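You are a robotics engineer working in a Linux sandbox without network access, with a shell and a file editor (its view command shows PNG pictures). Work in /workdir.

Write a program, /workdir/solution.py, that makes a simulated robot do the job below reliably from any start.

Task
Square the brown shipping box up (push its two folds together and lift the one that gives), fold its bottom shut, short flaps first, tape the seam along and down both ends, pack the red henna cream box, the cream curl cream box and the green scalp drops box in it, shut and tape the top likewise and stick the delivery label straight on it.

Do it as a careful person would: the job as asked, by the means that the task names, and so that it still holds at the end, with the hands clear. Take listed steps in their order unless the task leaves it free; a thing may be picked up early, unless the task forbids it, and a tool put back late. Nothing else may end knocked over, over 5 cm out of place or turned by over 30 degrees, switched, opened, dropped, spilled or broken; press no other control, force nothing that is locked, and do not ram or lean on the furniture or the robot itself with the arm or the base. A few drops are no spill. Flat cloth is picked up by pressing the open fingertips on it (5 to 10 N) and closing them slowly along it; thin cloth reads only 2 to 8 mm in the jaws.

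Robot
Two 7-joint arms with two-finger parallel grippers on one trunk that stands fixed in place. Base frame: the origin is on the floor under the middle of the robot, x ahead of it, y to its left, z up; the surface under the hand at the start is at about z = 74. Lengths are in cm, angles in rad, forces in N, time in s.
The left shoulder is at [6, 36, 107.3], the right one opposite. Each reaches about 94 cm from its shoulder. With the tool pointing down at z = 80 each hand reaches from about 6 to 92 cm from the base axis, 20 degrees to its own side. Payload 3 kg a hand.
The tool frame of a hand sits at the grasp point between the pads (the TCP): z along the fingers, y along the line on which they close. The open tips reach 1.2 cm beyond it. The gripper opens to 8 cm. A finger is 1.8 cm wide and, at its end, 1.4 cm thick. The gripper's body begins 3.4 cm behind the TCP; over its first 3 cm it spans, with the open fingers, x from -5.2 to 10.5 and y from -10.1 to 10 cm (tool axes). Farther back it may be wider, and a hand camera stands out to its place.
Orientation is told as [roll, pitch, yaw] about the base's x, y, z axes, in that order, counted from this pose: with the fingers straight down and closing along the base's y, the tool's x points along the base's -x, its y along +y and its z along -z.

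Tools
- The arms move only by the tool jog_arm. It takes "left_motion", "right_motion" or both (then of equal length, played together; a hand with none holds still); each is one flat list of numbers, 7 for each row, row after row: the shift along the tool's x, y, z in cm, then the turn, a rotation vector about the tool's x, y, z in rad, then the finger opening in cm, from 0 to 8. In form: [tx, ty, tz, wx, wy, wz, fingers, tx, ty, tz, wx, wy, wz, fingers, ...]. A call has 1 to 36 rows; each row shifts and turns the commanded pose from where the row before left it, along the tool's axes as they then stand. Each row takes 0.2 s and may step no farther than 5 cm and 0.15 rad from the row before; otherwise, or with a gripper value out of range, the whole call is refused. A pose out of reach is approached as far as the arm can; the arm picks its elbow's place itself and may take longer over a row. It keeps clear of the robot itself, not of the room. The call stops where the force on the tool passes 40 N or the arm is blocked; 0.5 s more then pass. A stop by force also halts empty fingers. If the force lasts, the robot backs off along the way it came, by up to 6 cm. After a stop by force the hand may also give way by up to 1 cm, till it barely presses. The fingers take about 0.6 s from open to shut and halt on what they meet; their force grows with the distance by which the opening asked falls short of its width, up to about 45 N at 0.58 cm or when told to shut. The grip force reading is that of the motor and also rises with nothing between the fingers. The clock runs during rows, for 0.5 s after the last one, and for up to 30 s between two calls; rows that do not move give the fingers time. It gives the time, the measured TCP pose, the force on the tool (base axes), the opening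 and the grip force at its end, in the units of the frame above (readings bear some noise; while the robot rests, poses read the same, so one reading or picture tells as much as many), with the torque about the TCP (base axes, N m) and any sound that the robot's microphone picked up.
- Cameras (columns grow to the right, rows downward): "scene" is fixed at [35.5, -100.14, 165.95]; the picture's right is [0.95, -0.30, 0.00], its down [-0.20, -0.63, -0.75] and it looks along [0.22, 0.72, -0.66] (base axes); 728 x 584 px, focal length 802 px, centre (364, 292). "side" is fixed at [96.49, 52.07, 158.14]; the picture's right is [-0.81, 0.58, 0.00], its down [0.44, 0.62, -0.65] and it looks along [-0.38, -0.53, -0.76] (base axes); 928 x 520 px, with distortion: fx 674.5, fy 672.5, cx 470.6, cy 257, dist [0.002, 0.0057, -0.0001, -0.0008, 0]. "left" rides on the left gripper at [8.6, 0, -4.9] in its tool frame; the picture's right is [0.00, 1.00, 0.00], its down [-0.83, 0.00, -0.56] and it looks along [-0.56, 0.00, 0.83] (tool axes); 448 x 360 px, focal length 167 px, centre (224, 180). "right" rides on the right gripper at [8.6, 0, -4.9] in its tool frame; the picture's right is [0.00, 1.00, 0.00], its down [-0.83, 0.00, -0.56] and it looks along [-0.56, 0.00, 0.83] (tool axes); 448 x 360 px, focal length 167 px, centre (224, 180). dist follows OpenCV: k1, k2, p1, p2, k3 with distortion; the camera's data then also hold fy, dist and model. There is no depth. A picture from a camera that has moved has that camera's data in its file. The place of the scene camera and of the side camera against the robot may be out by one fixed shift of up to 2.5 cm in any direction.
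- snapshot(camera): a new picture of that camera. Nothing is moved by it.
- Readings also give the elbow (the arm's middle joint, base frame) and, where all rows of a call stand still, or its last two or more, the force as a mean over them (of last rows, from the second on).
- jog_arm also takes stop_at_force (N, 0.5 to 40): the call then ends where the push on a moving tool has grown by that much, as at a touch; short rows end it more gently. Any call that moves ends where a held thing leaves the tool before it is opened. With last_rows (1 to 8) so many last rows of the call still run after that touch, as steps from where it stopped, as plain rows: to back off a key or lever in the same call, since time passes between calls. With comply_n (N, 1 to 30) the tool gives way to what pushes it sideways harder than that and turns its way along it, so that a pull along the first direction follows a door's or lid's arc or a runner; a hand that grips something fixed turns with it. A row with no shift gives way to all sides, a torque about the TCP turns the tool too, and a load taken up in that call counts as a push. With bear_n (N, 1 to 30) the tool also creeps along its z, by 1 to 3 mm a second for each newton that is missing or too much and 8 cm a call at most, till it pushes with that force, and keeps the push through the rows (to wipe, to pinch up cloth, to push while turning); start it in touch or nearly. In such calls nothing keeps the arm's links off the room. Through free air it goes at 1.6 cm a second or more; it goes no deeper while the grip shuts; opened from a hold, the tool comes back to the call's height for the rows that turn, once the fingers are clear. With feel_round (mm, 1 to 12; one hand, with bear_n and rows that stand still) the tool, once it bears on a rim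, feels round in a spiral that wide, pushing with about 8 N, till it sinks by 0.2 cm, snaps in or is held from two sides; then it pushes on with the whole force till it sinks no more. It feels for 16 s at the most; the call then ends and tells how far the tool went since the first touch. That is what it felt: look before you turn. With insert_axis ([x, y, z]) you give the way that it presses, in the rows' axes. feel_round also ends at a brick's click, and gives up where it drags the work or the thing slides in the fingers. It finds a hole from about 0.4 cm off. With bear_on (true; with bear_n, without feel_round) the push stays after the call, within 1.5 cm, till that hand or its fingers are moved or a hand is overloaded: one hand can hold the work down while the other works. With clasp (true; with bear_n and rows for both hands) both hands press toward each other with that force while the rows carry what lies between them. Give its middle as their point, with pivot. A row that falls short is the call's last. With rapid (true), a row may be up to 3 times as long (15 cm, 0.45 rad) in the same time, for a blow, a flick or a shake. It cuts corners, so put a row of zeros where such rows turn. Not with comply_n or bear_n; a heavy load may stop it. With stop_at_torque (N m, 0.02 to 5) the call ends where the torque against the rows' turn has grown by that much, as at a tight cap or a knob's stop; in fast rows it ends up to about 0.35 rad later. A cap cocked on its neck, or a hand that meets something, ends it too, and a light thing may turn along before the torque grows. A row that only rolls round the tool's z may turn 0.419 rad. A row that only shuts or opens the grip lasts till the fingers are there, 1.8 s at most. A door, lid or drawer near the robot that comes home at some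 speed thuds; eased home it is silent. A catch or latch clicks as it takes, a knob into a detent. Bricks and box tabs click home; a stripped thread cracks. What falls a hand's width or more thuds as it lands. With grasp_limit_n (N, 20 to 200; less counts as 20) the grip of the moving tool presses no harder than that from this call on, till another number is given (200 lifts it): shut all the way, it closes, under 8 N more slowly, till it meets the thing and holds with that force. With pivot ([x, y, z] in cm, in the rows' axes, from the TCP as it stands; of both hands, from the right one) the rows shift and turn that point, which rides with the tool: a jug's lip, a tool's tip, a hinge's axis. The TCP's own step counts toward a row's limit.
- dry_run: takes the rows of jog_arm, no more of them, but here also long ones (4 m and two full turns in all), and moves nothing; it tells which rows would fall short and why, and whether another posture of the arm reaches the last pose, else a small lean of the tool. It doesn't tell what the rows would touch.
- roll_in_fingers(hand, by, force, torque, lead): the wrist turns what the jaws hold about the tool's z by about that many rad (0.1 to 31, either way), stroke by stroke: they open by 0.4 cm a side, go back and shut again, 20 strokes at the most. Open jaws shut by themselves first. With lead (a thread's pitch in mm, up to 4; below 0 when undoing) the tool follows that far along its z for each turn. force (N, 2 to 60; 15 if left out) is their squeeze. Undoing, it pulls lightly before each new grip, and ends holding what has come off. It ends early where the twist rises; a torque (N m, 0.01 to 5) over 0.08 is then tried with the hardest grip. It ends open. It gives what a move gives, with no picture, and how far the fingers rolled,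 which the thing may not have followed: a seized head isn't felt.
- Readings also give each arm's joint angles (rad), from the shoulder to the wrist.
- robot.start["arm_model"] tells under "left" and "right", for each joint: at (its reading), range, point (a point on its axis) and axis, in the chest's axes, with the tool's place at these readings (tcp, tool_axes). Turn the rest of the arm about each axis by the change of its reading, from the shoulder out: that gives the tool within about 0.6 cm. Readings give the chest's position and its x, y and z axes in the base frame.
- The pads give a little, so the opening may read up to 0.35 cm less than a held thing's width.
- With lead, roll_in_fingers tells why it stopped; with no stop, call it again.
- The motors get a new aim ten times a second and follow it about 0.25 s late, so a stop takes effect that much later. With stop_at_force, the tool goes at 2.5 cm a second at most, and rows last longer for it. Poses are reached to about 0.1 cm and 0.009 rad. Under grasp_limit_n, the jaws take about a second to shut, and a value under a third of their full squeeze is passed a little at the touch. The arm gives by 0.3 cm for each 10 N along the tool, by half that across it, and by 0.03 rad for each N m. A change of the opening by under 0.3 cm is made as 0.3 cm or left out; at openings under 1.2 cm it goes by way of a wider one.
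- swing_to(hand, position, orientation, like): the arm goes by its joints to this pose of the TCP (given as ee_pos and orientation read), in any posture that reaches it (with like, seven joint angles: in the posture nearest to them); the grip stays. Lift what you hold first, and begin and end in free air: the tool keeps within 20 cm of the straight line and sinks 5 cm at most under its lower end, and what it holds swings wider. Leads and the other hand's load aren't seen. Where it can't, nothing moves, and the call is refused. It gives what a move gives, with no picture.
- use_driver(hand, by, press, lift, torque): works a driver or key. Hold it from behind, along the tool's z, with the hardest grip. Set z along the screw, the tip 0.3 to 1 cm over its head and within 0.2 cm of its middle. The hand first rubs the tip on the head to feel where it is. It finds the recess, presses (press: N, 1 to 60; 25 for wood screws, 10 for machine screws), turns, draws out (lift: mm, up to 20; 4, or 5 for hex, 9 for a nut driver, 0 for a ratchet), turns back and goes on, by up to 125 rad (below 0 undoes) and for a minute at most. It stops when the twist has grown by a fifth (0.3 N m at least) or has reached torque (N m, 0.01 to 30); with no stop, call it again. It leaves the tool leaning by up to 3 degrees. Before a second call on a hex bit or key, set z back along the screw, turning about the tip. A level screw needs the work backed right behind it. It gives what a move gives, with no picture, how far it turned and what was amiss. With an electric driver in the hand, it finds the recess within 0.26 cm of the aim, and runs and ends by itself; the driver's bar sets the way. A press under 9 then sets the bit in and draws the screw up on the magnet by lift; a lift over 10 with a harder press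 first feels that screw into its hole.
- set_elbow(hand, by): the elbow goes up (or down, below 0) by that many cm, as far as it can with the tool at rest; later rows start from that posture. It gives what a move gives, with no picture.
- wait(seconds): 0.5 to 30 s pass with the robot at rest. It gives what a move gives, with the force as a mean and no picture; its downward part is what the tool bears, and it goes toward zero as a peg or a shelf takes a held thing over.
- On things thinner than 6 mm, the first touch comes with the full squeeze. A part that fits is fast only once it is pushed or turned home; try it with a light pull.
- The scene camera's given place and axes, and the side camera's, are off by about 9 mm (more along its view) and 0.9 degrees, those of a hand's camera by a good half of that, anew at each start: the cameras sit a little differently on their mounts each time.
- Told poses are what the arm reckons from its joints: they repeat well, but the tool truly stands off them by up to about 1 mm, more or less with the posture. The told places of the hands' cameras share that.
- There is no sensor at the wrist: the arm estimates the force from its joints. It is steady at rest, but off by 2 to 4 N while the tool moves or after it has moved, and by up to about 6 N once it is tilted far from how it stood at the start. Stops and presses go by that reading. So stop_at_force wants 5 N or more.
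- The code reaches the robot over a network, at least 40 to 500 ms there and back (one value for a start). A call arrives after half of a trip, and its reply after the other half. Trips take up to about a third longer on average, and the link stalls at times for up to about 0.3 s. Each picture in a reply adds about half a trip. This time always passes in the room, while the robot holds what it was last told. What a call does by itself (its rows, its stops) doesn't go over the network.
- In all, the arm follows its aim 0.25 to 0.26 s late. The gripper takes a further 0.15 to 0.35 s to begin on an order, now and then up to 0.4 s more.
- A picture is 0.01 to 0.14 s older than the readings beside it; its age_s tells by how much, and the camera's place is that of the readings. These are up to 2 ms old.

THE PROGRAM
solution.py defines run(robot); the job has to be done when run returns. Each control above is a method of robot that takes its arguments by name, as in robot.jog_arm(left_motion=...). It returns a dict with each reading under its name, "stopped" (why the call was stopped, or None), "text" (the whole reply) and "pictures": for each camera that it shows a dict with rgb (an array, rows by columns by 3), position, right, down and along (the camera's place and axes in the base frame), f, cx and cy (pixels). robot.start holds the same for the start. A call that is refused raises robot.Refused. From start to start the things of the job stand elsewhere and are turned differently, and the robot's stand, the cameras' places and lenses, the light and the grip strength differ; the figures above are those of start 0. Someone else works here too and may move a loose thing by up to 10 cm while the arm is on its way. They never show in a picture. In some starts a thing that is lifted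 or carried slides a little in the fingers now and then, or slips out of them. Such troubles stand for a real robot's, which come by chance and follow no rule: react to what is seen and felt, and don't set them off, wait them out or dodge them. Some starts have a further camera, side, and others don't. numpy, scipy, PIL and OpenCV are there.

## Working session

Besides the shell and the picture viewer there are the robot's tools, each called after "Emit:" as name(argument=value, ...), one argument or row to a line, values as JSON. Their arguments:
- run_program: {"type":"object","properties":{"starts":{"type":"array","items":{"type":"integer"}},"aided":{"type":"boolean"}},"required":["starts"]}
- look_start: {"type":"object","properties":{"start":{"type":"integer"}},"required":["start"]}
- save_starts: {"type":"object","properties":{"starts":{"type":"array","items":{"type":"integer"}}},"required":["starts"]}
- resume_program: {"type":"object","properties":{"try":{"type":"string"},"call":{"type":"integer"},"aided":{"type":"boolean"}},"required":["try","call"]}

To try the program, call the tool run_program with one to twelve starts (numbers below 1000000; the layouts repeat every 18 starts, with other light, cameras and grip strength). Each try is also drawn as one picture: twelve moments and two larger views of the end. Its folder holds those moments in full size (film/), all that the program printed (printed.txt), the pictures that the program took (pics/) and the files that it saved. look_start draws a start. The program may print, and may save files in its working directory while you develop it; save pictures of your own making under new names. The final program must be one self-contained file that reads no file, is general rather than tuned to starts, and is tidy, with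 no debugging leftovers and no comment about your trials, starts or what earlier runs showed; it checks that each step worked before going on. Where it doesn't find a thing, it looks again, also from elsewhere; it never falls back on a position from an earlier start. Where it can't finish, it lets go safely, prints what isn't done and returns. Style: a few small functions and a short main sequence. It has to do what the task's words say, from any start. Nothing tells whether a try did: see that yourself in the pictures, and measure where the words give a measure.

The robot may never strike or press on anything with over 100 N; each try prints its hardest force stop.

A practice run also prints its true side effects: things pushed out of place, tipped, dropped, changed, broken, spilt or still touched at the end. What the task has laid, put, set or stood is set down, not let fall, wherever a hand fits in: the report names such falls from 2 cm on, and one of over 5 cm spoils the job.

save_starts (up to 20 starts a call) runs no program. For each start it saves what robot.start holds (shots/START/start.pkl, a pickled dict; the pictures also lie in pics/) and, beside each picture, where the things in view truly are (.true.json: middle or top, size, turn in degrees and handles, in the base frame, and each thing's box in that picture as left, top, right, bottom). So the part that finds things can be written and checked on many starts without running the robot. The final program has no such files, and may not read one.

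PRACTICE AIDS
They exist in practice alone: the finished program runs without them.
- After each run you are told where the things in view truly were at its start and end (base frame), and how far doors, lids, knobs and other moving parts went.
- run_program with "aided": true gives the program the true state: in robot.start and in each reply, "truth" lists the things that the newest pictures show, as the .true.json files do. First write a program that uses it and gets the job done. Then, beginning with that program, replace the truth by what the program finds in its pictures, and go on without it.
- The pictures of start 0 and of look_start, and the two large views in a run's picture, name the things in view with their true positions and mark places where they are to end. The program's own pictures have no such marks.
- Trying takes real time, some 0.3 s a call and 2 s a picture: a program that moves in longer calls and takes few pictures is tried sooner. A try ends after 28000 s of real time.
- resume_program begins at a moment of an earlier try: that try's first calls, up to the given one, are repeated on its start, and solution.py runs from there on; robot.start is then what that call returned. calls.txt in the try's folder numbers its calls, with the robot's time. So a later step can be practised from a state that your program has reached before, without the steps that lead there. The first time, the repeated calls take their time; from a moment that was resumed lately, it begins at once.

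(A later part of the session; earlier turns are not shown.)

View /workdir/proof.png

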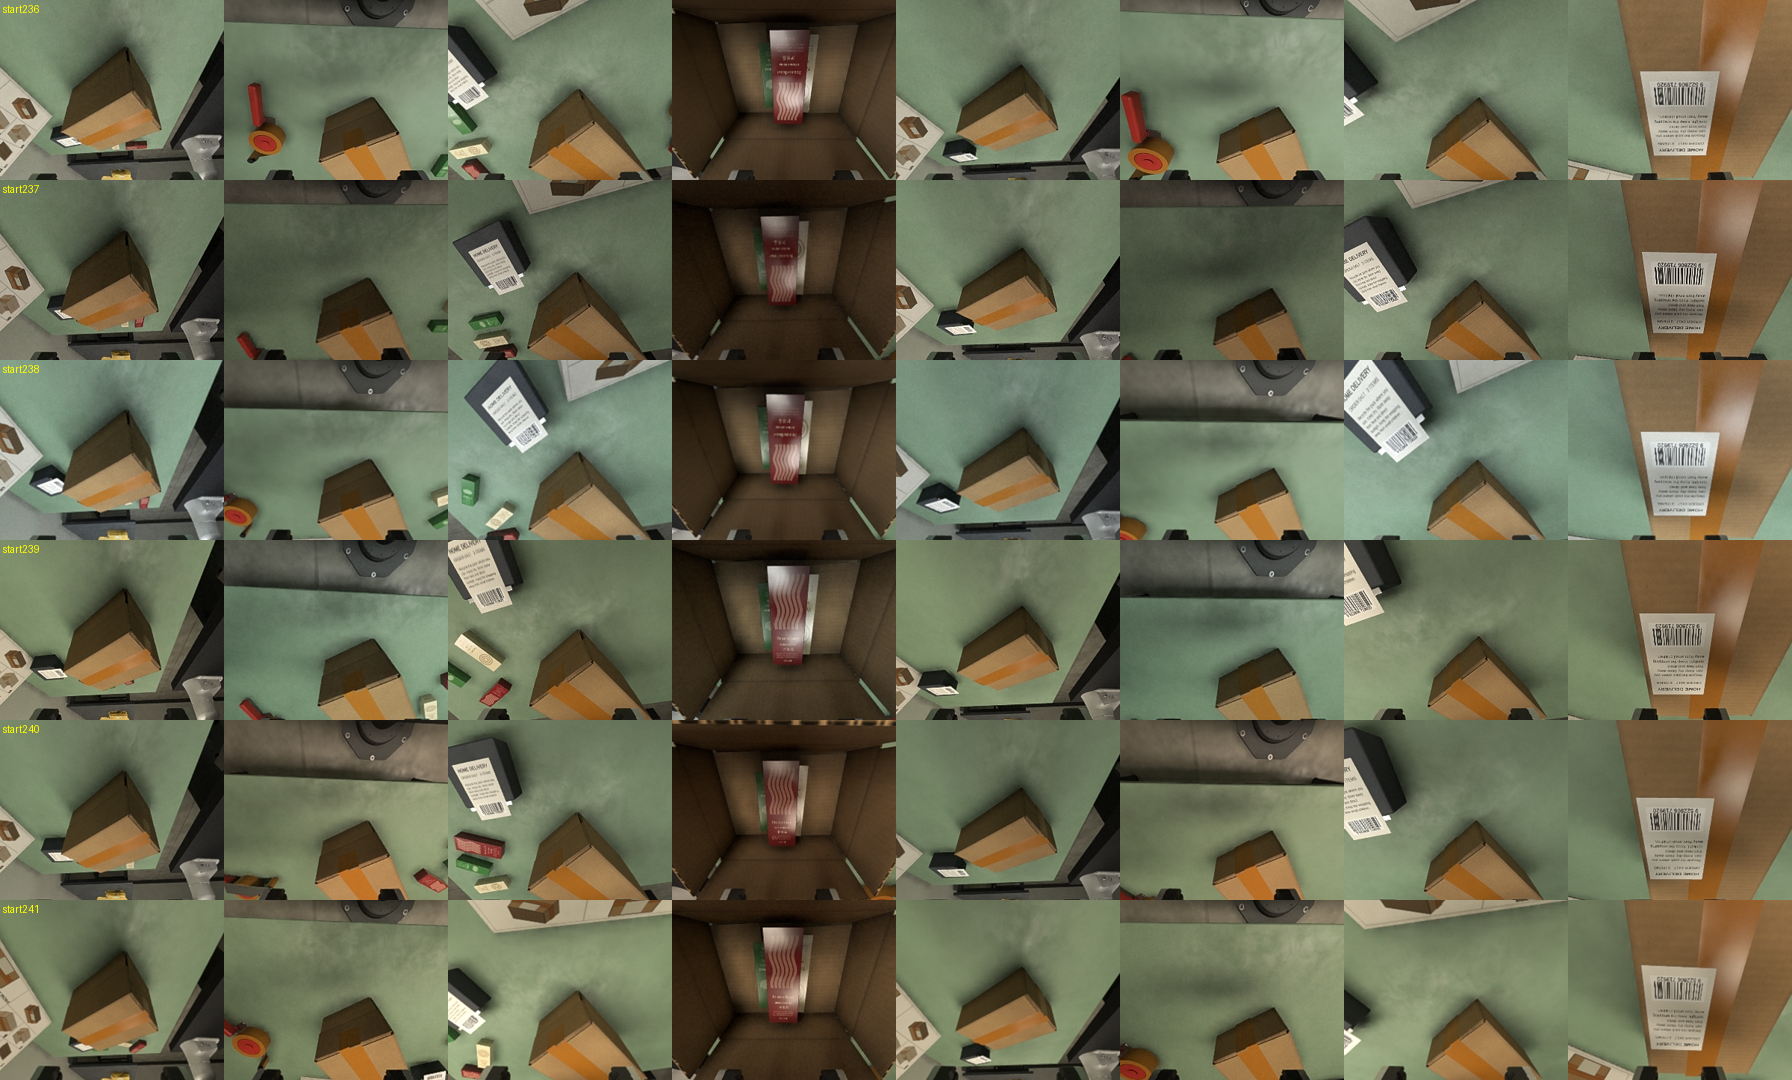

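Emit:
run_program(
  starts=[242,243,244,245,246,247],
)

```text
start 242: the program ran to its end; ended at 1011 s after 554 calls; force stops 0; side effects: none; picture: runs/118_start242/film.png
truly, at the start (base frame, cm): red henna cream box middle [77.5, 14.9, 75.8], turned -92.0 degrees; brown shipping box inside top [60.0, -21.5, 82.8], turned -142.0 degrees; cream curl cream box middle [63.4, -0.2, 75.9], turned -105.0 degrees; green scalp drops box middle [59.2, 12.4, 75.8], turned 29.0 degrees; delivery label middle [89.0, -1.4, 81.5], turned -66.0 degrees; brown shipping box back bottom flap middle [43.6, -28.2, 75.2], turned to 0.0 degrees (shut 90.0, open 0.0); brown shipping box back wall middle [49.5, -35.6, 75.2], turned to 178.0 degrees (shut 90.0, open 0.0); brown shipping box right bottom flap middle [41.1, -30.7, 74.5], turned to -0.0 degrees (shut 90.0, open 0.0); brown shipping box right wall middle [46.7, -37.8, 74.5], turned to 2.0 degrees (shut 90.0, open 0.0); brown shipping box front bottom flap middle [57.0, -17.7, 74.2], turned to 0.0 degrees (shut 90.0, open 0.0); brown shipping box left bottom flap middle [60.0, -15.8, 74.9], turned to 0.0 degrees (shut 90.0, open 0.0); brown shipping box back top flap middle [55.3, -42.9, 75.2], turned to 0.0 degrees (shut 90.0, open 0.0); brown shipping box left wall middle [65.5, -22.9, 74.9], turned to 2.0 degrees (shut 90.0, open 0.0); brown shipping box right top flap middle [52.3, -44.8, 74.5], turned to -0.0 degrees (shut 90.0, open 0.0); brown shipping box front top flap middle [68.6, -32.4, 74.2], turned to 0.0 degrees (shut 90.0, open 0.0); brown shipping box left top flap middle [71.1, -29.9, 74.9], turned to 0.0 degrees (shut 90.0, open 0.0)
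truly, at the end (base frame, cm): brown shipping box middle [50.0, -24.5, 79.2], turned 158.0 degrees; red henna cream box middle [53.4, -16.3, 80.1], turned 159.0 degrees; brown shipping box inside top [53.2, -16.4, 74.8], turned 158.0 degrees; cream curl cream box middle [55.6, -17.0, 76.5], turned 155.0 degrees; green scalp drops box middle [50.5, -15.1, 76.4], turned -23.0 degrees; delivery label middle [52.5, -20.1, 84.5], turned -112.0 degrees; brown shipping box front top flap middle [51.6, -20.5, 84.3], turned to 90.2 degrees (shut 90.0, open 0.0); brown shipping box left top flap middle [60.5, -19.4, 83.9], turned to 89.9 degrees (shut 90.0, open 0.0); brown shipping box right top flap middle [45.9, -13.4, 83.9], turned to 89.9 degrees (shut 90.0, open 0.0); brown shipping box left wall middle [64.5, -20.9, 79.2], turned to 89.5 degrees (shut 90.0, open 0.0); brown shipping box back top flap middle [54.8, -12.3, 84.3], turned to 90.2 degrees (shut 90.0, open 0.0); red tape gun middle [73.3, -61.9, 76.9], turned 11.0 degrees; brown shipping box front bottom flap middle [51.6, -20.5, 74.2], turned to 90.0 degrees (shut 90.0, open 0.0); brown shipping box back wall middle [56.4, -8.3, 79.2], turned to 90.5 degrees (shut 90.0, open 0.0)
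truly, parts that move: brown shipping box back bottom flap turns from 90 (shut) to 0 (open) degrees: 0 at the start, -6.6 to 90.3 on the way, 90 at the end; brown shipping box back wall turns from 90 (shut) to 0 (open) degrees: 178 at the start, 81.1 to 178 on the way, 90.5 at the end; brown shipping box right bottom flap turns from 90 (shut) to 0 (open) degrees: -0 at the start, -0 to 144.7 on the way, 89.7 at the end; brown shipping box right wall turns from 90 (shut) to 0 (open) degrees: 2 at the start, 2 to 98.9 on the way, 89.5 at the end; brown shipping box front bottom flap turns from 90 (shut) to 0 (open) degrees: 0 at the start, -4.5 to 90.2 on the way, 90 at the end; brown shipping box left bottom flap turns from 90 (shut) to 0 (open) degrees: 0 at the start, 0 to 156.6 on the way, 89.7 at the end; brown shipping box back top flap turns from 90 (shut) to 0 (open) degrees: 0 at the start, -0.5 to 90.3 on the way, 90.2 at the end; brown shipping box left wall turns from 90 (shut) to 0 (open) degrees: 2 at the start, 2 to 98.9 on the way, 89.5 at the end
Trouble with finding the things: not everything on the table was recognised
Trouble with making room: the green slipped out of the hand
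Trouble with packing the green carton: the green slipped out of the hand
Trouble with packing the cream carton: the cream slipped out of the hand

start 243: the program ran to its end; ended at 759 s after 386 calls; force stops 0; side effects: none; picture: runs/118_start243/film.png
truly, at the start (base frame, cm): red henna cream box middle [57.2, 6.6, 75.8], turned 89.0 degrees; brown shipping box inside top [67.4, -10.9, 82.8], turned -119.0 degrees; cream curl cream box middle [58.1, 18.9, 75.9], turned -94.0 degrees; green scalp drops box middle [55.3, 30.1, 75.8], turned -72.0 degrees; delivery label middle [78.4, 14.7, 81.5], turned -72.0 degrees; brown shipping box back bottom flap middle [54.9, -23.4, 75.2], turned to 0.0 degrees (shut 90.0, open 0.0); brown shipping box right bottom flap middle [53.5, -26.6, 74.5], turned to -0.0 degrees (shut 90.0, open 0.0); brown shipping box front bottom flap middle [63.1, -8.5, 74.2], turned to 0.0 degrees (shut 90.0, open 0.0); brown shipping box left bottom flap middle [65.1, -5.6, 74.9], turned to 0.0 degrees (shut 90.0, open 0.0); brown shipping box back wall middle [63.1, -27.9, 75.2], turned to 178.0 degrees (shut 90.0, open 0.0); label feeder middle [80.8, 15.5, 77.7], turned -72.0 degrees; brown shipping box right wall middle [61.4, -31.0, 74.5], turned to 2.0 degrees (shut 90.0, open 0.0); brown shipping box left wall middle [73.0, -10.0, 74.9], turned to 2.0 degrees (shut 90.0, open 0.0); brown shipping box back top flap middle [71.3, -32.4, 75.2], turned to 0.0 degrees (shut 90.0, open 0.0); brown shipping box right top flap middle [69.2, -35.3, 74.5], turned to -0.0 degrees (shut 90.0, open 0.0); brown shipping box front top flap middle [79.5, -17.6, 74.2], turned to 0.0 degrees (shut 90.0, open 0.0)
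truly, at the end (base frame, cm): brown shipping box middle [58.2, -23.5, 79.2], turned -153.0 degrees; red henna cream box middle [54.0, -15.6, 80.1], turned 28.0 degrees; brown shipping box inside top [54.2, -15.8, 74.8], turned -153.0 degrees; cream curl cream box middle [56.0, -14.6, 76.5], turned -152.0 degrees; green scalp drops box middle [51.4, -17.2, 76.4], turned 28.0 degrees; delivery label middle [55.8, -19.6, 84.5], turned -63.0 degrees; brown shipping box right top flap middle [47.1, -19.4, 83.9], turned to 90.0 degrees (shut 90.0, open 0.0); brown shipping box front top flap middle [56.2, -19.7, 84.3], turned to 90.2 degrees (shut 90.0, open 0.0); brown shipping box right wall middle [43.3, -21.5, 79.2], turned to 89.1 degrees (shut 90.0, open 0.0); red tape gun middle [72.5, -49.0, 76.9], turned 33.0 degrees; brown shipping box back top flap middle [52.0, -12.1, 84.3], turned to 90.2 degrees (shut 90.0, open 0.0); brown shipping box back wall middle [50.0, -8.2, 79.2], turned to 90.9 degrees (shut 90.0, open 0.0); brown shipping box right bottom flap middle [47.1, -19.4, 74.5], turned to 89.7 degrees (shut 90.0, open 0.0); brown shipping box front bottom flap middle [56.2, -19.7, 74.2], turned to 90.0 degrees (shut 90.0, open 0.0)
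truly, parts that move: brown shipping box back bottom flap turns from 90 (shut) to 0 (open) degrees: 0 at the start, -9.3 to 90.3 on the way, 90 at the end; brown shipping box right bottom flap turns from 90 (shut) to 0 (open) degrees: -0 at the start, -0 to 144.8 on the way, 89.7 at the end; brown shipping box front bottom flap turns from 90 (shut) to 0 (open) degrees: 0 at the start, -4.3 to 90.3 on the way, 90 at the end; brown shipping box left bottom flap turns from 90 (shut) to 0 (open) degrees: 0 at the start, 0 to 147.3 on the way, 89.7 at the end; brown shipping box back wall turns from 90 (shut) to 0 (open) degrees: 178 at the start, 79 to 178 on the way, 90.9 at the end; brown shipping box right wall turns from 90 (shut) to 0 (open) degrees: 2 at the start, 2 to 101 on the way, 89.1 at the end; brown shipping box left wall turns from 90 (shut) to 0 (open) degrees: 2 at the start, 2 to 101 on the way, 89.1 at the end; brown shipping box back top flap turns from 90 (shut) to 0 (open) degrees: 0 at the start, 0 to 90.2 on the way, 90.2 at the end

start 244: the program ran to its end; ended at 914 s after 450 calls; force stops 0; side effects: none; picture: runs/118_start244/film.png
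truly, at the start (base frame, cm): brown shipping box middle [57.6, -13.2, 74.2], turned -75.0 degrees; red henna cream box middle [57.1, 4.3, 75.8], turned -89.0 degrees; brown shipping box inside top [53.3, -14.4, 82.8], turned -75.0 degrees; cream curl cream box middle [52.4, 17.6, 75.9], turned 50.0 degrees; green scalp drops box middle [67.0, 35.8, 75.8], turned 93.0 degrees; delivery label middle [76.6, 8.7, 81.5], turned -55.0 degrees; brown shipping box left wall middle [56.7, -9.8, 74.9], turned to 2.0 degrees (shut 90.0, open 0.0); brown shipping box left bottom flap middle [48.0, -12.2, 74.9], turned to 0.0 degrees (shut 90.0, open 0.0); brown shipping box front bottom flap middle [48.5, -15.7, 74.2], turned to 0.0 degrees (shut 90.0, open 0.0); brown shipping box back wall middle [62.0, -29.7, 75.2], turned to 178.0 degrees (shut 90.0, open 0.0); brown shipping box back bottom flap middle [52.9, -32.1, 75.2], turned to 0.0 degrees (shut 90.0, open 0.0); brown shipping box left top flap middle [65.4, -7.5, 74.9], turned to 0.0 degrees (shut 90.0, open 0.0); brown shipping box front top flap middle [66.7, -10.8, 74.2], turned to 0.0 degrees (shut 90.0, open 0.0); brown shipping box back top flap middle [71.0, -27.3, 75.2], turned to 0.0 degrees (shut 90.0, open 0.0); label feeder middle [78.7, 10.3, 77.7], turned -55.0 degrees; red tape gun middle [68.7, -49.0, 76.9], turned 3.0 degrees
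truly, at the end (base frame, cm): brown shipping box middle [56.9, -27.2, 79.2], turned -174.0 degrees; red henna cream box middle [56.0, -18.4, 80.1], turned -173.0 degrees; brown shipping box inside top [56.0, -18.6, 74.8], turned -174.0 degrees; cream curl cream box middle [58.1, -17.8, 76.5], turned 5.0 degrees; green scalp drops box middle [52.9, -19.0, 76.4], turned 6.0 degrees; delivery label middle [56.0, -22.8, 84.5], turned -84.0 degrees; brown shipping box front top flap middle [56.4, -22.9, 84.3], turned to 90.2 degrees (shut 90.0, open 0.0); brown shipping box right top flap middle [48.1, -19.3, 83.9], turned to 89.9 degrees (shut 90.0, open 0.0); red tape gun middle [69.0, -49.2, 76.9], turned 3.0 degrees; brown shipping box right wall middle [43.8, -19.8, 79.2], turned to 89.5 degrees (shut 90.0, open 0.0); brown shipping box left top flap middle [63.7, -17.8, 83.9], turned to 89.9 degrees (shut 90.0, open 0.0); brown shipping box back top flap middle [55.4, -14.2, 84.3], turned to 90.2 degrees (shut 90.0, open 0.0); brown shipping box front bottom flap middle [56.4, -22.9, 74.2], turned to 90.0 degrees (shut 90.0, open 0.0)
truly, parts that move: brown shipping box left wall turns from 90 (shut) to 0 (open) degrees: 2 at the start, 2 to 99.4 on the way, 89.5 at the end; brown shipping box left bottom flap turns from 90 (shut) to 0 (open) degrees: 0 at the start, 0 to 147.1 on the way, 89.7 at the end; brown shipping box front bottom flap turns from 90 (shut) to 0 (open) degrees: 0 at the start, -4.2 to 90.4 on the way, 90 at the end; brown shipping box back wall turns from 90 (shut) to 0 (open) degrees: 178 at the start, 80.6 to 178 on the way, 90.5 at the end; brown shipping box back bottom flap turns from 90 (shut) to 0 (open) degrees: 0 at the start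, -7.6 to 90.5 on the way, 90 at the end; brown shipping box left top flap turns from 90 (shut) to 0 (open) degrees: 0 at the start, 0 to 146.4 on the way, 89.9 at the end; brown shipping box front top flap turns from 90 (shut) to 0 (open) degrees: 0 at the start, -0.3 to 90.3 on the way, 90.2 at the end; brown shipping box back top flap turns from 90 (shut) to 0 (open) degrees: 0 at the start, -0.6 to 90.3 on the way, 90.2 at the end
Trouble with packing the red carton: the red slipped out of the hand

start 245: the program ran to its end; ended at 825 s after 408 calls; force stops 0; side effects: none; picture: runs/118_start245/film.png
truly, at the start (base frame, cm): brown shipping box middle [53.9, -17.8, 74.2], turned -80.0 degrees; red henna cream box middle [54.9, 1.4, 75.8], turned -98.0 degrees; brown shipping box inside top [49.5, -18.6, 82.8], turned -80.0 degrees; cream curl cream box middle [54.3, 10.4, 75.9], turned -87.0 degrees; green scalp drops box middle [60.0, 20.0, 75.8], turned -96.0 degrees; delivery label middle [74.9, 15.3, 81.5], turned -121.0 degrees; label feeder middle [77.2, 14.0, 77.7], turned -121.0 degrees; brown shipping box back bottom flap middle [47.6, -36.2, 75.2], turned to 0.0 degrees (shut 90.0, open 0.0); brown shipping box front bottom flap middle [44.6, -19.4, 74.2], turned to 0.0 degrees (shut 90.0, open 0.0); brown shipping box back wall middle [56.8, -34.5, 75.2], turned to 178.0 degrees (shut 90.0, open 0.0); brown shipping box left bottom flap middle [44.4, -15.9, 74.9], turned to 0.0 degrees (shut 90.0, open 0.0); brown shipping box right bottom flap middle [48.6, -39.6, 74.5], turned to -0.0 degrees (shut 90.0, open 0.0); brown shipping box left wall middle [53.3, -14.3, 74.9], turned to 2.0 degrees (shut 90.0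, open 0.0); brown shipping box right wall middle [57.5, -38.0, 74.5], turned to 2.0 degrees (shut 90.0, open 0.0); brown shipping box back top flap middle [66.1, -32.9, 75.2], turned to 0.0 degrees (shut 90.0, open 0.0); brown shipping box front top flap middle [63.1, -16.2, 74.2], turned to 0.0 degrees (shut 90.0, open 0.0)
truly, at the end (base frame, cm): brown shipping box middle [59.0, -23.0, 79.2], turned -151.0 degrees; red henna cream box middle [54.3, -15.3, 80.1], turned -149.0 degrees; brown shipping box inside top [54.8, -15.4, 74.8], turned -151.0 degrees; cream curl cream box middle [56.3, -14.1, 76.5], turned -151.0 degrees; green scalp drops box middle [51.7, -16.8, 76.4], turned -150.0 degrees; delivery label middle [56.5, -18.9, 84.5], turned -61.0 degrees; brown shipping box right top flap middle [47.6, -19.3, 83.9], turned to 90.0 degrees (shut 90.0, open 0.0); brown shipping box front top flap middle [56.9, -19.2, 84.3], turned to 90.2 degrees (shut 90.0, open 0.0); brown shipping box right wall middle [43.9, -21.4, 79.2], turned to 88.3 degrees (shut 90.0, open 0.0); red tape gun middle [72.7, -55.0, 76.9], turned 0.0 degrees; brown shipping box back top flap middle [52.2, -11.8, 84.3], turned to 90.2 degrees (shut 90.0, open 0.0); label feeder middle [77.2, 14.0, 77.7], turned -121.0 degrees; brown shipping box back wall middle [50.1, -8.1, 79.2], turned to 91.7 degrees (shut 90.0, open 0.0); brown shipping box right bottom flap middle [47.6, -19.3, 74.5], turned to 89.7 degrees (shut 90.0, open 0.0)
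truly, parts that move: brown shipping box back bottom flap turns from 90 (shut) to 0 (open) degrees: 0 at the start, -7.5 to 90.3 on the way, 90 at the end; brown shipping box front bottom flap turns from 90 (shut) to 0 (open) degrees: 0 at the start, -4.5 to 90.3 on the way, 90 at the end; brown shipping box back wall turns from 90 (shut) to 0 (open) degrees: 178 at the start, 80.3 to 178 on the way, 91.7 at the end; brown shipping box left bottom flap turns from 90 (shut) to 0 (open) degrees: 0 at the start, 0 to 145.6 on the way, 89.7 at the end; brown shipping box right bottom flap turns from 90 (shut) to 0 (open) degrees: -0 at the start, -0 to 146.5 on the way, 89.7 at the end; brown shipping box left wall turns from 90 (shut) to 0 (open) degrees: 2 at the start, 2 to 99.7 on the way, 88.3 at the end; brown shipping box right wall turns from 90 (shut) to 0 (open) degrees: 2 at the start, 2 to 99.7 on the way, 88.3 at the end; brown shipping box back top flap turns from 90 (shut) to 0 (open) degrees: 0 at the start, -3 to 90.3 on the way, 90.2 at the end

start 246: the program ran to its end; ended at 737 s after 380 calls; force stops 0; side effects: none; picture: runs/118_start246/film.png
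truly, at the start (base frame, cm): brown shipping box middle [54.1, -9.4, 74.2], turned -71.0 degrees; red henna cream box middle [65.4, 13.2, 75.8], turned -95.0 degrees; brown shipping box inside top [49.9, -10.9, 82.8], turned -71.0 degrees; cream curl cream box middle [37.2, 13.4, 75.9], turned -18.0 degrees; green scalp drops box middle [67.4, 26.5, 75.8], turned 94.0 degrees; delivery label middle [79.1, 12.4, 81.5], turned -90.0 degrees; brown shipping box back top flap middle [68.6, -22.4, 75.2], turned to 0.0 degrees (shut 90.0, open 0.0); brown shipping box back wall middle [59.7, -25.5, 75.2], turned to 178.0 degrees (shut 90.0, open 0.0); brown shipping box front top flap middle [63.0, -6.3, 74.2], turned to 0.0 degrees (shut 90.0, open 0.0); brown shipping box left top flap middle [61.4, -3.1, 74.9], turned to 0.0 degrees (shut 90.0, open 0.0); brown shipping box left wall middle [52.9, -6.1, 74.9], turned to 2.0 degrees (shut 90.0, open 0.0); shipping box leaflet middle [93.1, -18.2, 87.3], turned -108.0 degrees; brown shipping box back bottom flap middle [50.9, -28.6, 75.2], turned to 0.0 degrees (shut 90.0, open 0.0); brown shipping box right bottom flap middle [52.4, -31.8, 74.5], turned to -0.0 degrees (shut 90.0, open 0.0); brown shipping box front bottom flap middle [45.2, -12.5, 74.2], turned to 0.0 degrees (shut 90.0, open 0.0); brown shipping box left bottom flap middle [44.4, -9.1, 74.9], turned to 0.0 degrees (shut 90.0, open 0.0)
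truly, at the end (base frame, cm): brown shipping box middle [58.8, -23.3, 79.2], turned -152.0 degrees; red henna cream box middle [54.5, -15.5, 80.1], turned -151.0 degrees; cream curl cream box middle [56.5, -14.3, 76.5], turned 27.0 degrees; green scalp drops box middle [52.0, -17.0, 76.4], turned -152.0 degrees; delivery label middle [56.5, -19.5, 84.5], turned -62.0 degrees; brown shipping box right top flap middle [47.6, -19.4, 83.9], turned to 90.0 degrees (shut 90.0, open 0.0); brown shipping box front top flap middle [56.7, -19.5, 84.3], turned to 90.2 degrees (shut 90.0, open 0.0); brown shipping box right wall middle [43.8, -21.5, 79.2], turned to 88.9 degrees (shut 90.0, open 0.0); brown shipping box back top flap middle [52.3, -12.0, 84.3], turned to 90.2 degrees (shut 90.0, open 0.0); brown shipping box back wall middle [50.3, -8.1, 79.2], turned to 91.1 degrees (shut 90.0, open 0.0); red tape gun middle [77.8, -51.8, 76.9], turned 0.0 degrees
truly, parts that move: brown shipping box back top flap turns from 90 (shut) to 0 (open) degrees: 0 at the start, -1.1 to 90.3 on the way, 90.2 at the end; brown shipping box back wall turns from 90 (shut) to 0 (open) degrees: 178 at the start, 80.6 to 178 on the way, 91.1 at the end; brown shipping box front top flap turns from 90 (shut) to 0 (open) degrees: 0 at the start, -1.1 to 90.3 on the way, 90.2 at the end; brown shipping box left top flap turns from 90 (shut) to 0 (open) degrees: 0 at the start, -0.8 to 146.5 on the way, 90 at the end; brown shipping box left wall turns from 90 (shut) to 0 (open) degrees: 2 at the start, 2 to 99.4 on the way, 88.9 at the end; brown shipping box back bottom flap turns from 90 (shut) to 0 (open) degrees: 0 at the start, -7.5 to 90.3 on the way, 90 at the end; brown shipping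 box right bottom flap turns from 90 (shut) to 0 (open) degrees: -0 at the start, -0 to 145.2 on the way, 89.7 at the end; brown shipping box front bottom flap turns from 90 (shut) to 0 (open) degrees: 0 at the start, -4.3 to 90.1 on the way, 90 at the end

start 247: the program ran to its end; ended at 1211 s after 590 calls; force stops 0; side effects: none; picture: runs/118_start247/film.png
truly, at the start (base frame, cm): brown shipping box middle [59.2, -21.8, 74.2], turned -1.0 degrees; red henna cream box middle [48.0, 1.5, 75.8], turned 91.0 degrees; brown shipping box inside top [59.1, -26.3, 82.8], turned -1.0 degrees; cream curl cream box middle [72.3, 10.1, 75.9], turned -93.0 degrees; green scalp drops box middle [49.9, 19.4, 75.8], turned -23.0 degrees; delivery label middle [68.7, -0.5, 81.5], turned -88.0 degrees; brown shipping box left bottom flap middle [55.6, -30.8, 74.9], turned to 0.0 degrees (shut 90.0, open 0.0); brown shipping box left wall middle [55.7, -21.8, 74.9], turned to 2.0 degrees (shut 90.0, open 0.0); brown shipping box front bottom flap middle [59.1, -31.2, 74.2], turned to 0.0 degrees (shut 90.0, open 0.0); brown shipping box left top flap middle [55.8, -12.8, 74.9], turned to 0.0 degrees (shut 90.0, open 0.0); label feeder middle [71.3, -0.4, 77.7], turned -88.0 degrees; brown shipping box front top flap middle [59.3, -12.5, 74.2], turned to 0.0 degrees (shut 90.0, open 0.0); brown shipping box back bottom flap middle [76.1, -31.4, 75.2], turned to 0.0 degrees (shut 90.0, open 0.0); brown shipping box back wall middle [76.2, -22.0, 75.2], turned to 178.0 degrees (shut 90.0, open 0.0); brown shipping box back top flap middle [76.3, -12.7, 75.2], turned to 0.0 degrees (shut 90.0, open 0.0)
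truly, at the end (base frame, cm): brown shipping box middle [52.3, -31.9, 79.2], turned 179.0 degrees; red henna cream box middle [52.5, -23.2, 80.1], turned 0.0 degrees; brown shipping box inside top [52.4, -23.2, 74.8], turned 179.0 degrees; cream curl cream box middle [54.7, -23.0, 76.5], turned 179.0 degrees; green scalp drops box middle [49.4, -23.3, 76.4], turned 0.0 degrees; delivery label middle [52.0, -27.4, 84.5], turned -91.0 degrees; brown shipping box front top flap middle [52.3, -27.6, 84.3], turned to 90.2 degrees (shut 90.0, open 0.0); brown shipping box right top flap middle [44.4, -23.0, 83.9], turned to 89.9 degrees (shut 90.0, open 0.0); brown shipping box left top flap middle [60.1, -23.5, 83.9], turned to 89.9 degrees (shut 90.0, open 0.0); brown shipping box back top flap middle [52.2, -18.9, 84.3], turned to 90.2 degrees (shut 90.0, open 0.0); brown shipping box right wall middle [40.1, -23.0, 79.2], turned to 88.8 degrees (shut 90.0, open 0.0); brown shipping box front bottom flap middle [52.3, -27.6, 74.2], turned to 90.0 degrees (shut 90.0, open 0.0); brown shipping box left wall middle [64.4, -23.5, 79.2], turned to 88.8 degrees (shut 90.0, open 0.0); brown shipping box left bottom flap middle [60.1, -23.5, 74.5], turned to 89.7 degrees (shut 90.0, open 0.0); red tape gun middle [72.5, -62.3, 76.9], turned 4.0 degrees; brown shipping box back wall middle [52.3, -14.5, 79.2], turned to 91.2 degrees (shut 90.0, open 0.0)
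truly, parts that move: brown shipping box left bottom flap turns from 90 (shut) to 0 (open) degrees: 0 at the start, 0 to 143.4 on the way, 89.7 at the end; brown shipping box left wall turns from 90 (shut) to 0 (open) degrees: 2 at the start, 2 to 99.9 on the way, 88.8 at the end; brown shipping box front bottom flap turns from 90 (shut) to 0 (open) degrees: 0 at the start, -4.1 to 90.4 on the way, 90 at the end; brown shipping box left top flap turns from 90 (shut) to 0 (open) degrees: 0 at the start, -0.9 to 146 on the way, 89.9 at the end; brown shipping box front top flap turns from 90 (shut) to 0 (open) degrees: 0 at the start, -0.2 to 90.3 on the way, 90.2 at the end; brown shipping box back bottom flap turns from 90 (shut) to 0 (open) degrees: 0 at the start, -8 to 90.4 on the way, 90 at the end; brown shipping box back wall turns from 90 (shut) to 0 (open) degrees: 178 at the start, 80.1 to 178 on the way, 91.2 at the end; brown shipping box back top flap turns from 90 (shut) to 0 (open) degrees: 0 at the start, -1.2 to 90.2 on the way, 90.2 at the end
Trouble with taping the top: the gun slipped out of the hand
```

```bash
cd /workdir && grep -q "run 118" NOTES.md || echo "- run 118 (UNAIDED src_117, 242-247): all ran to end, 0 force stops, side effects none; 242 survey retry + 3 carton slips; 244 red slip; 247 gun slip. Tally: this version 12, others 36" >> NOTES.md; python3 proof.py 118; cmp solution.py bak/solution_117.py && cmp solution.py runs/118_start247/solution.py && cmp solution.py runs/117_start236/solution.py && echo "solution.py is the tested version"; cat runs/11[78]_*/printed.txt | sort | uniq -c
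```

```text
solution.py is the tested version
      1 Trouble with finding the things: not everything on the table was recognised
      1 Trouble with making room: the green slipped out of the hand
      1 Trouble with packing the cream carton: the cream slipped out of the hand
      2 Trouble with packing the green carton: the green slipped out of the hand
      1 Trouble with packing the red carton: the red slipped out of the hand
      1 Trouble with taping the bottom: the gun slipped out of the hand
      2 Trouble with taping the top: the gun slipped out of the hand
      1 Trouble with the label: stopped in row 4 (right hand): the force on the tool passed its limit at 40 N (the readings are from after the stop); the commanded pose is now the measured one
      1 Trouble with turning the box over: the fallen gun slipped out of the hand
      1 Trouble with turning the box over: the gun upside down slipped out of the hand
```

View /workdir/proof.png

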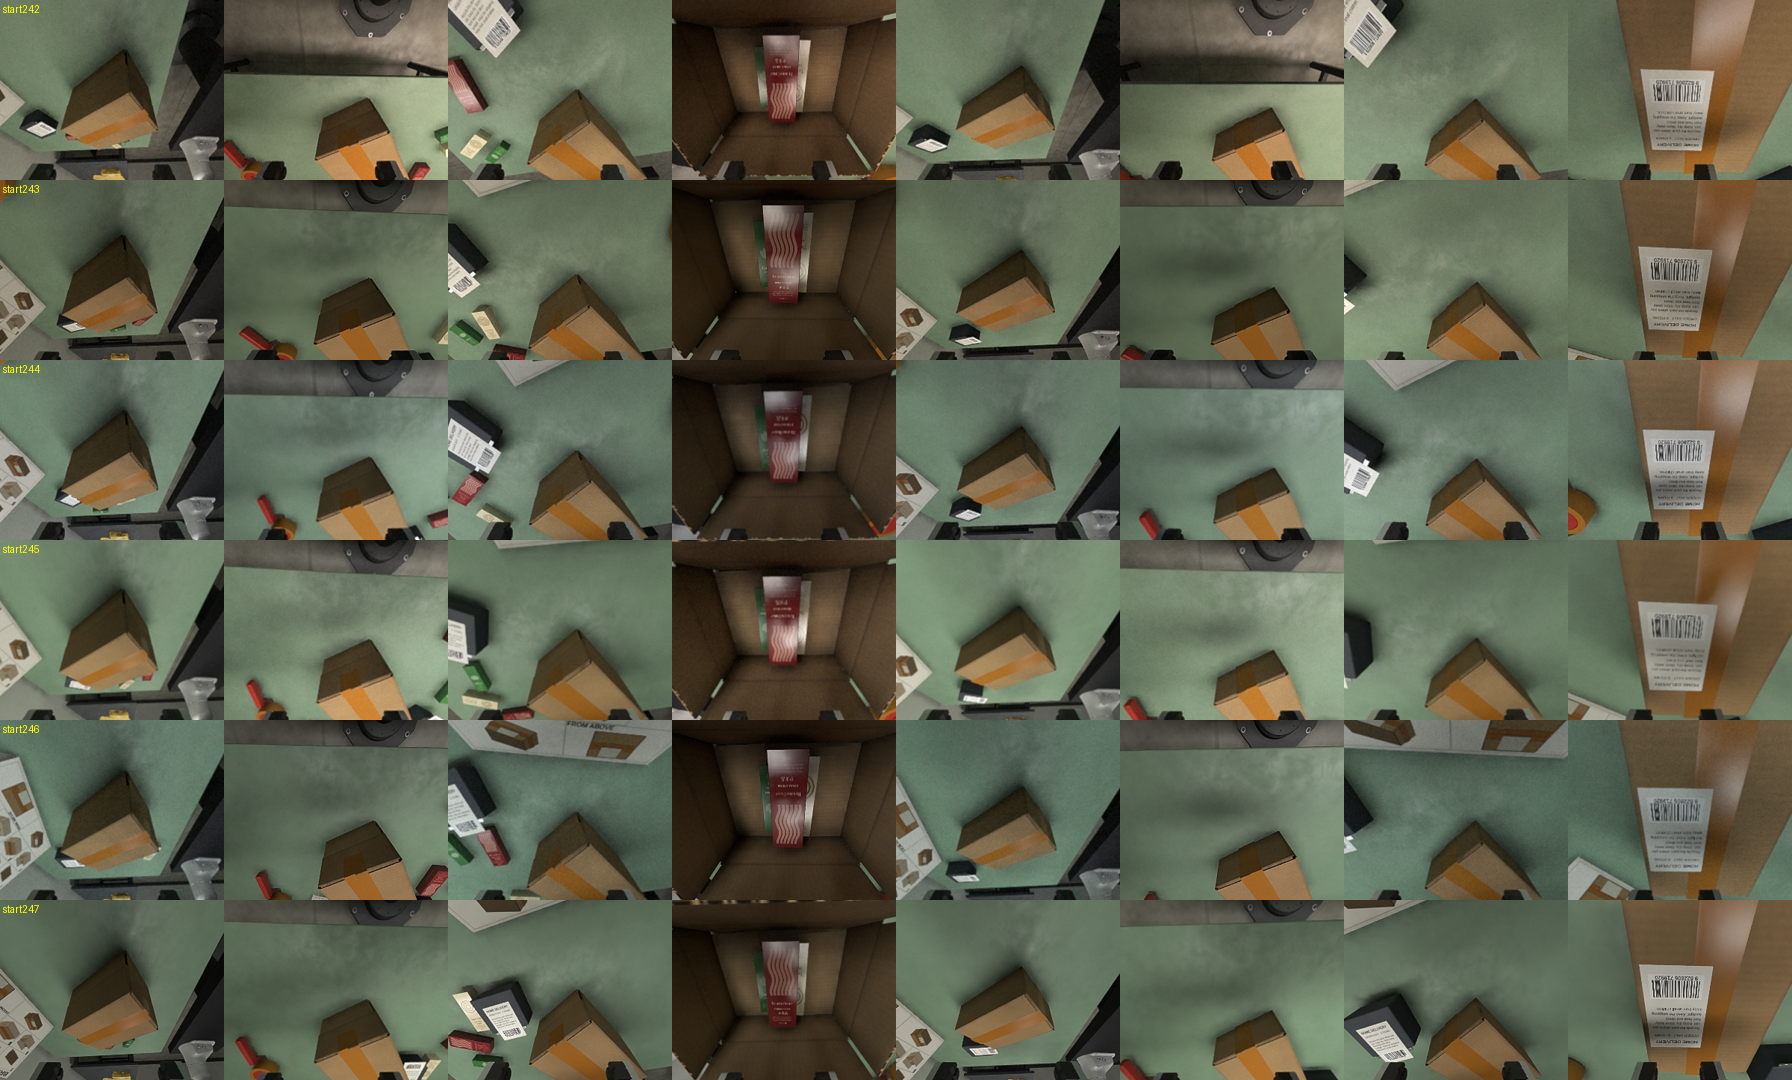

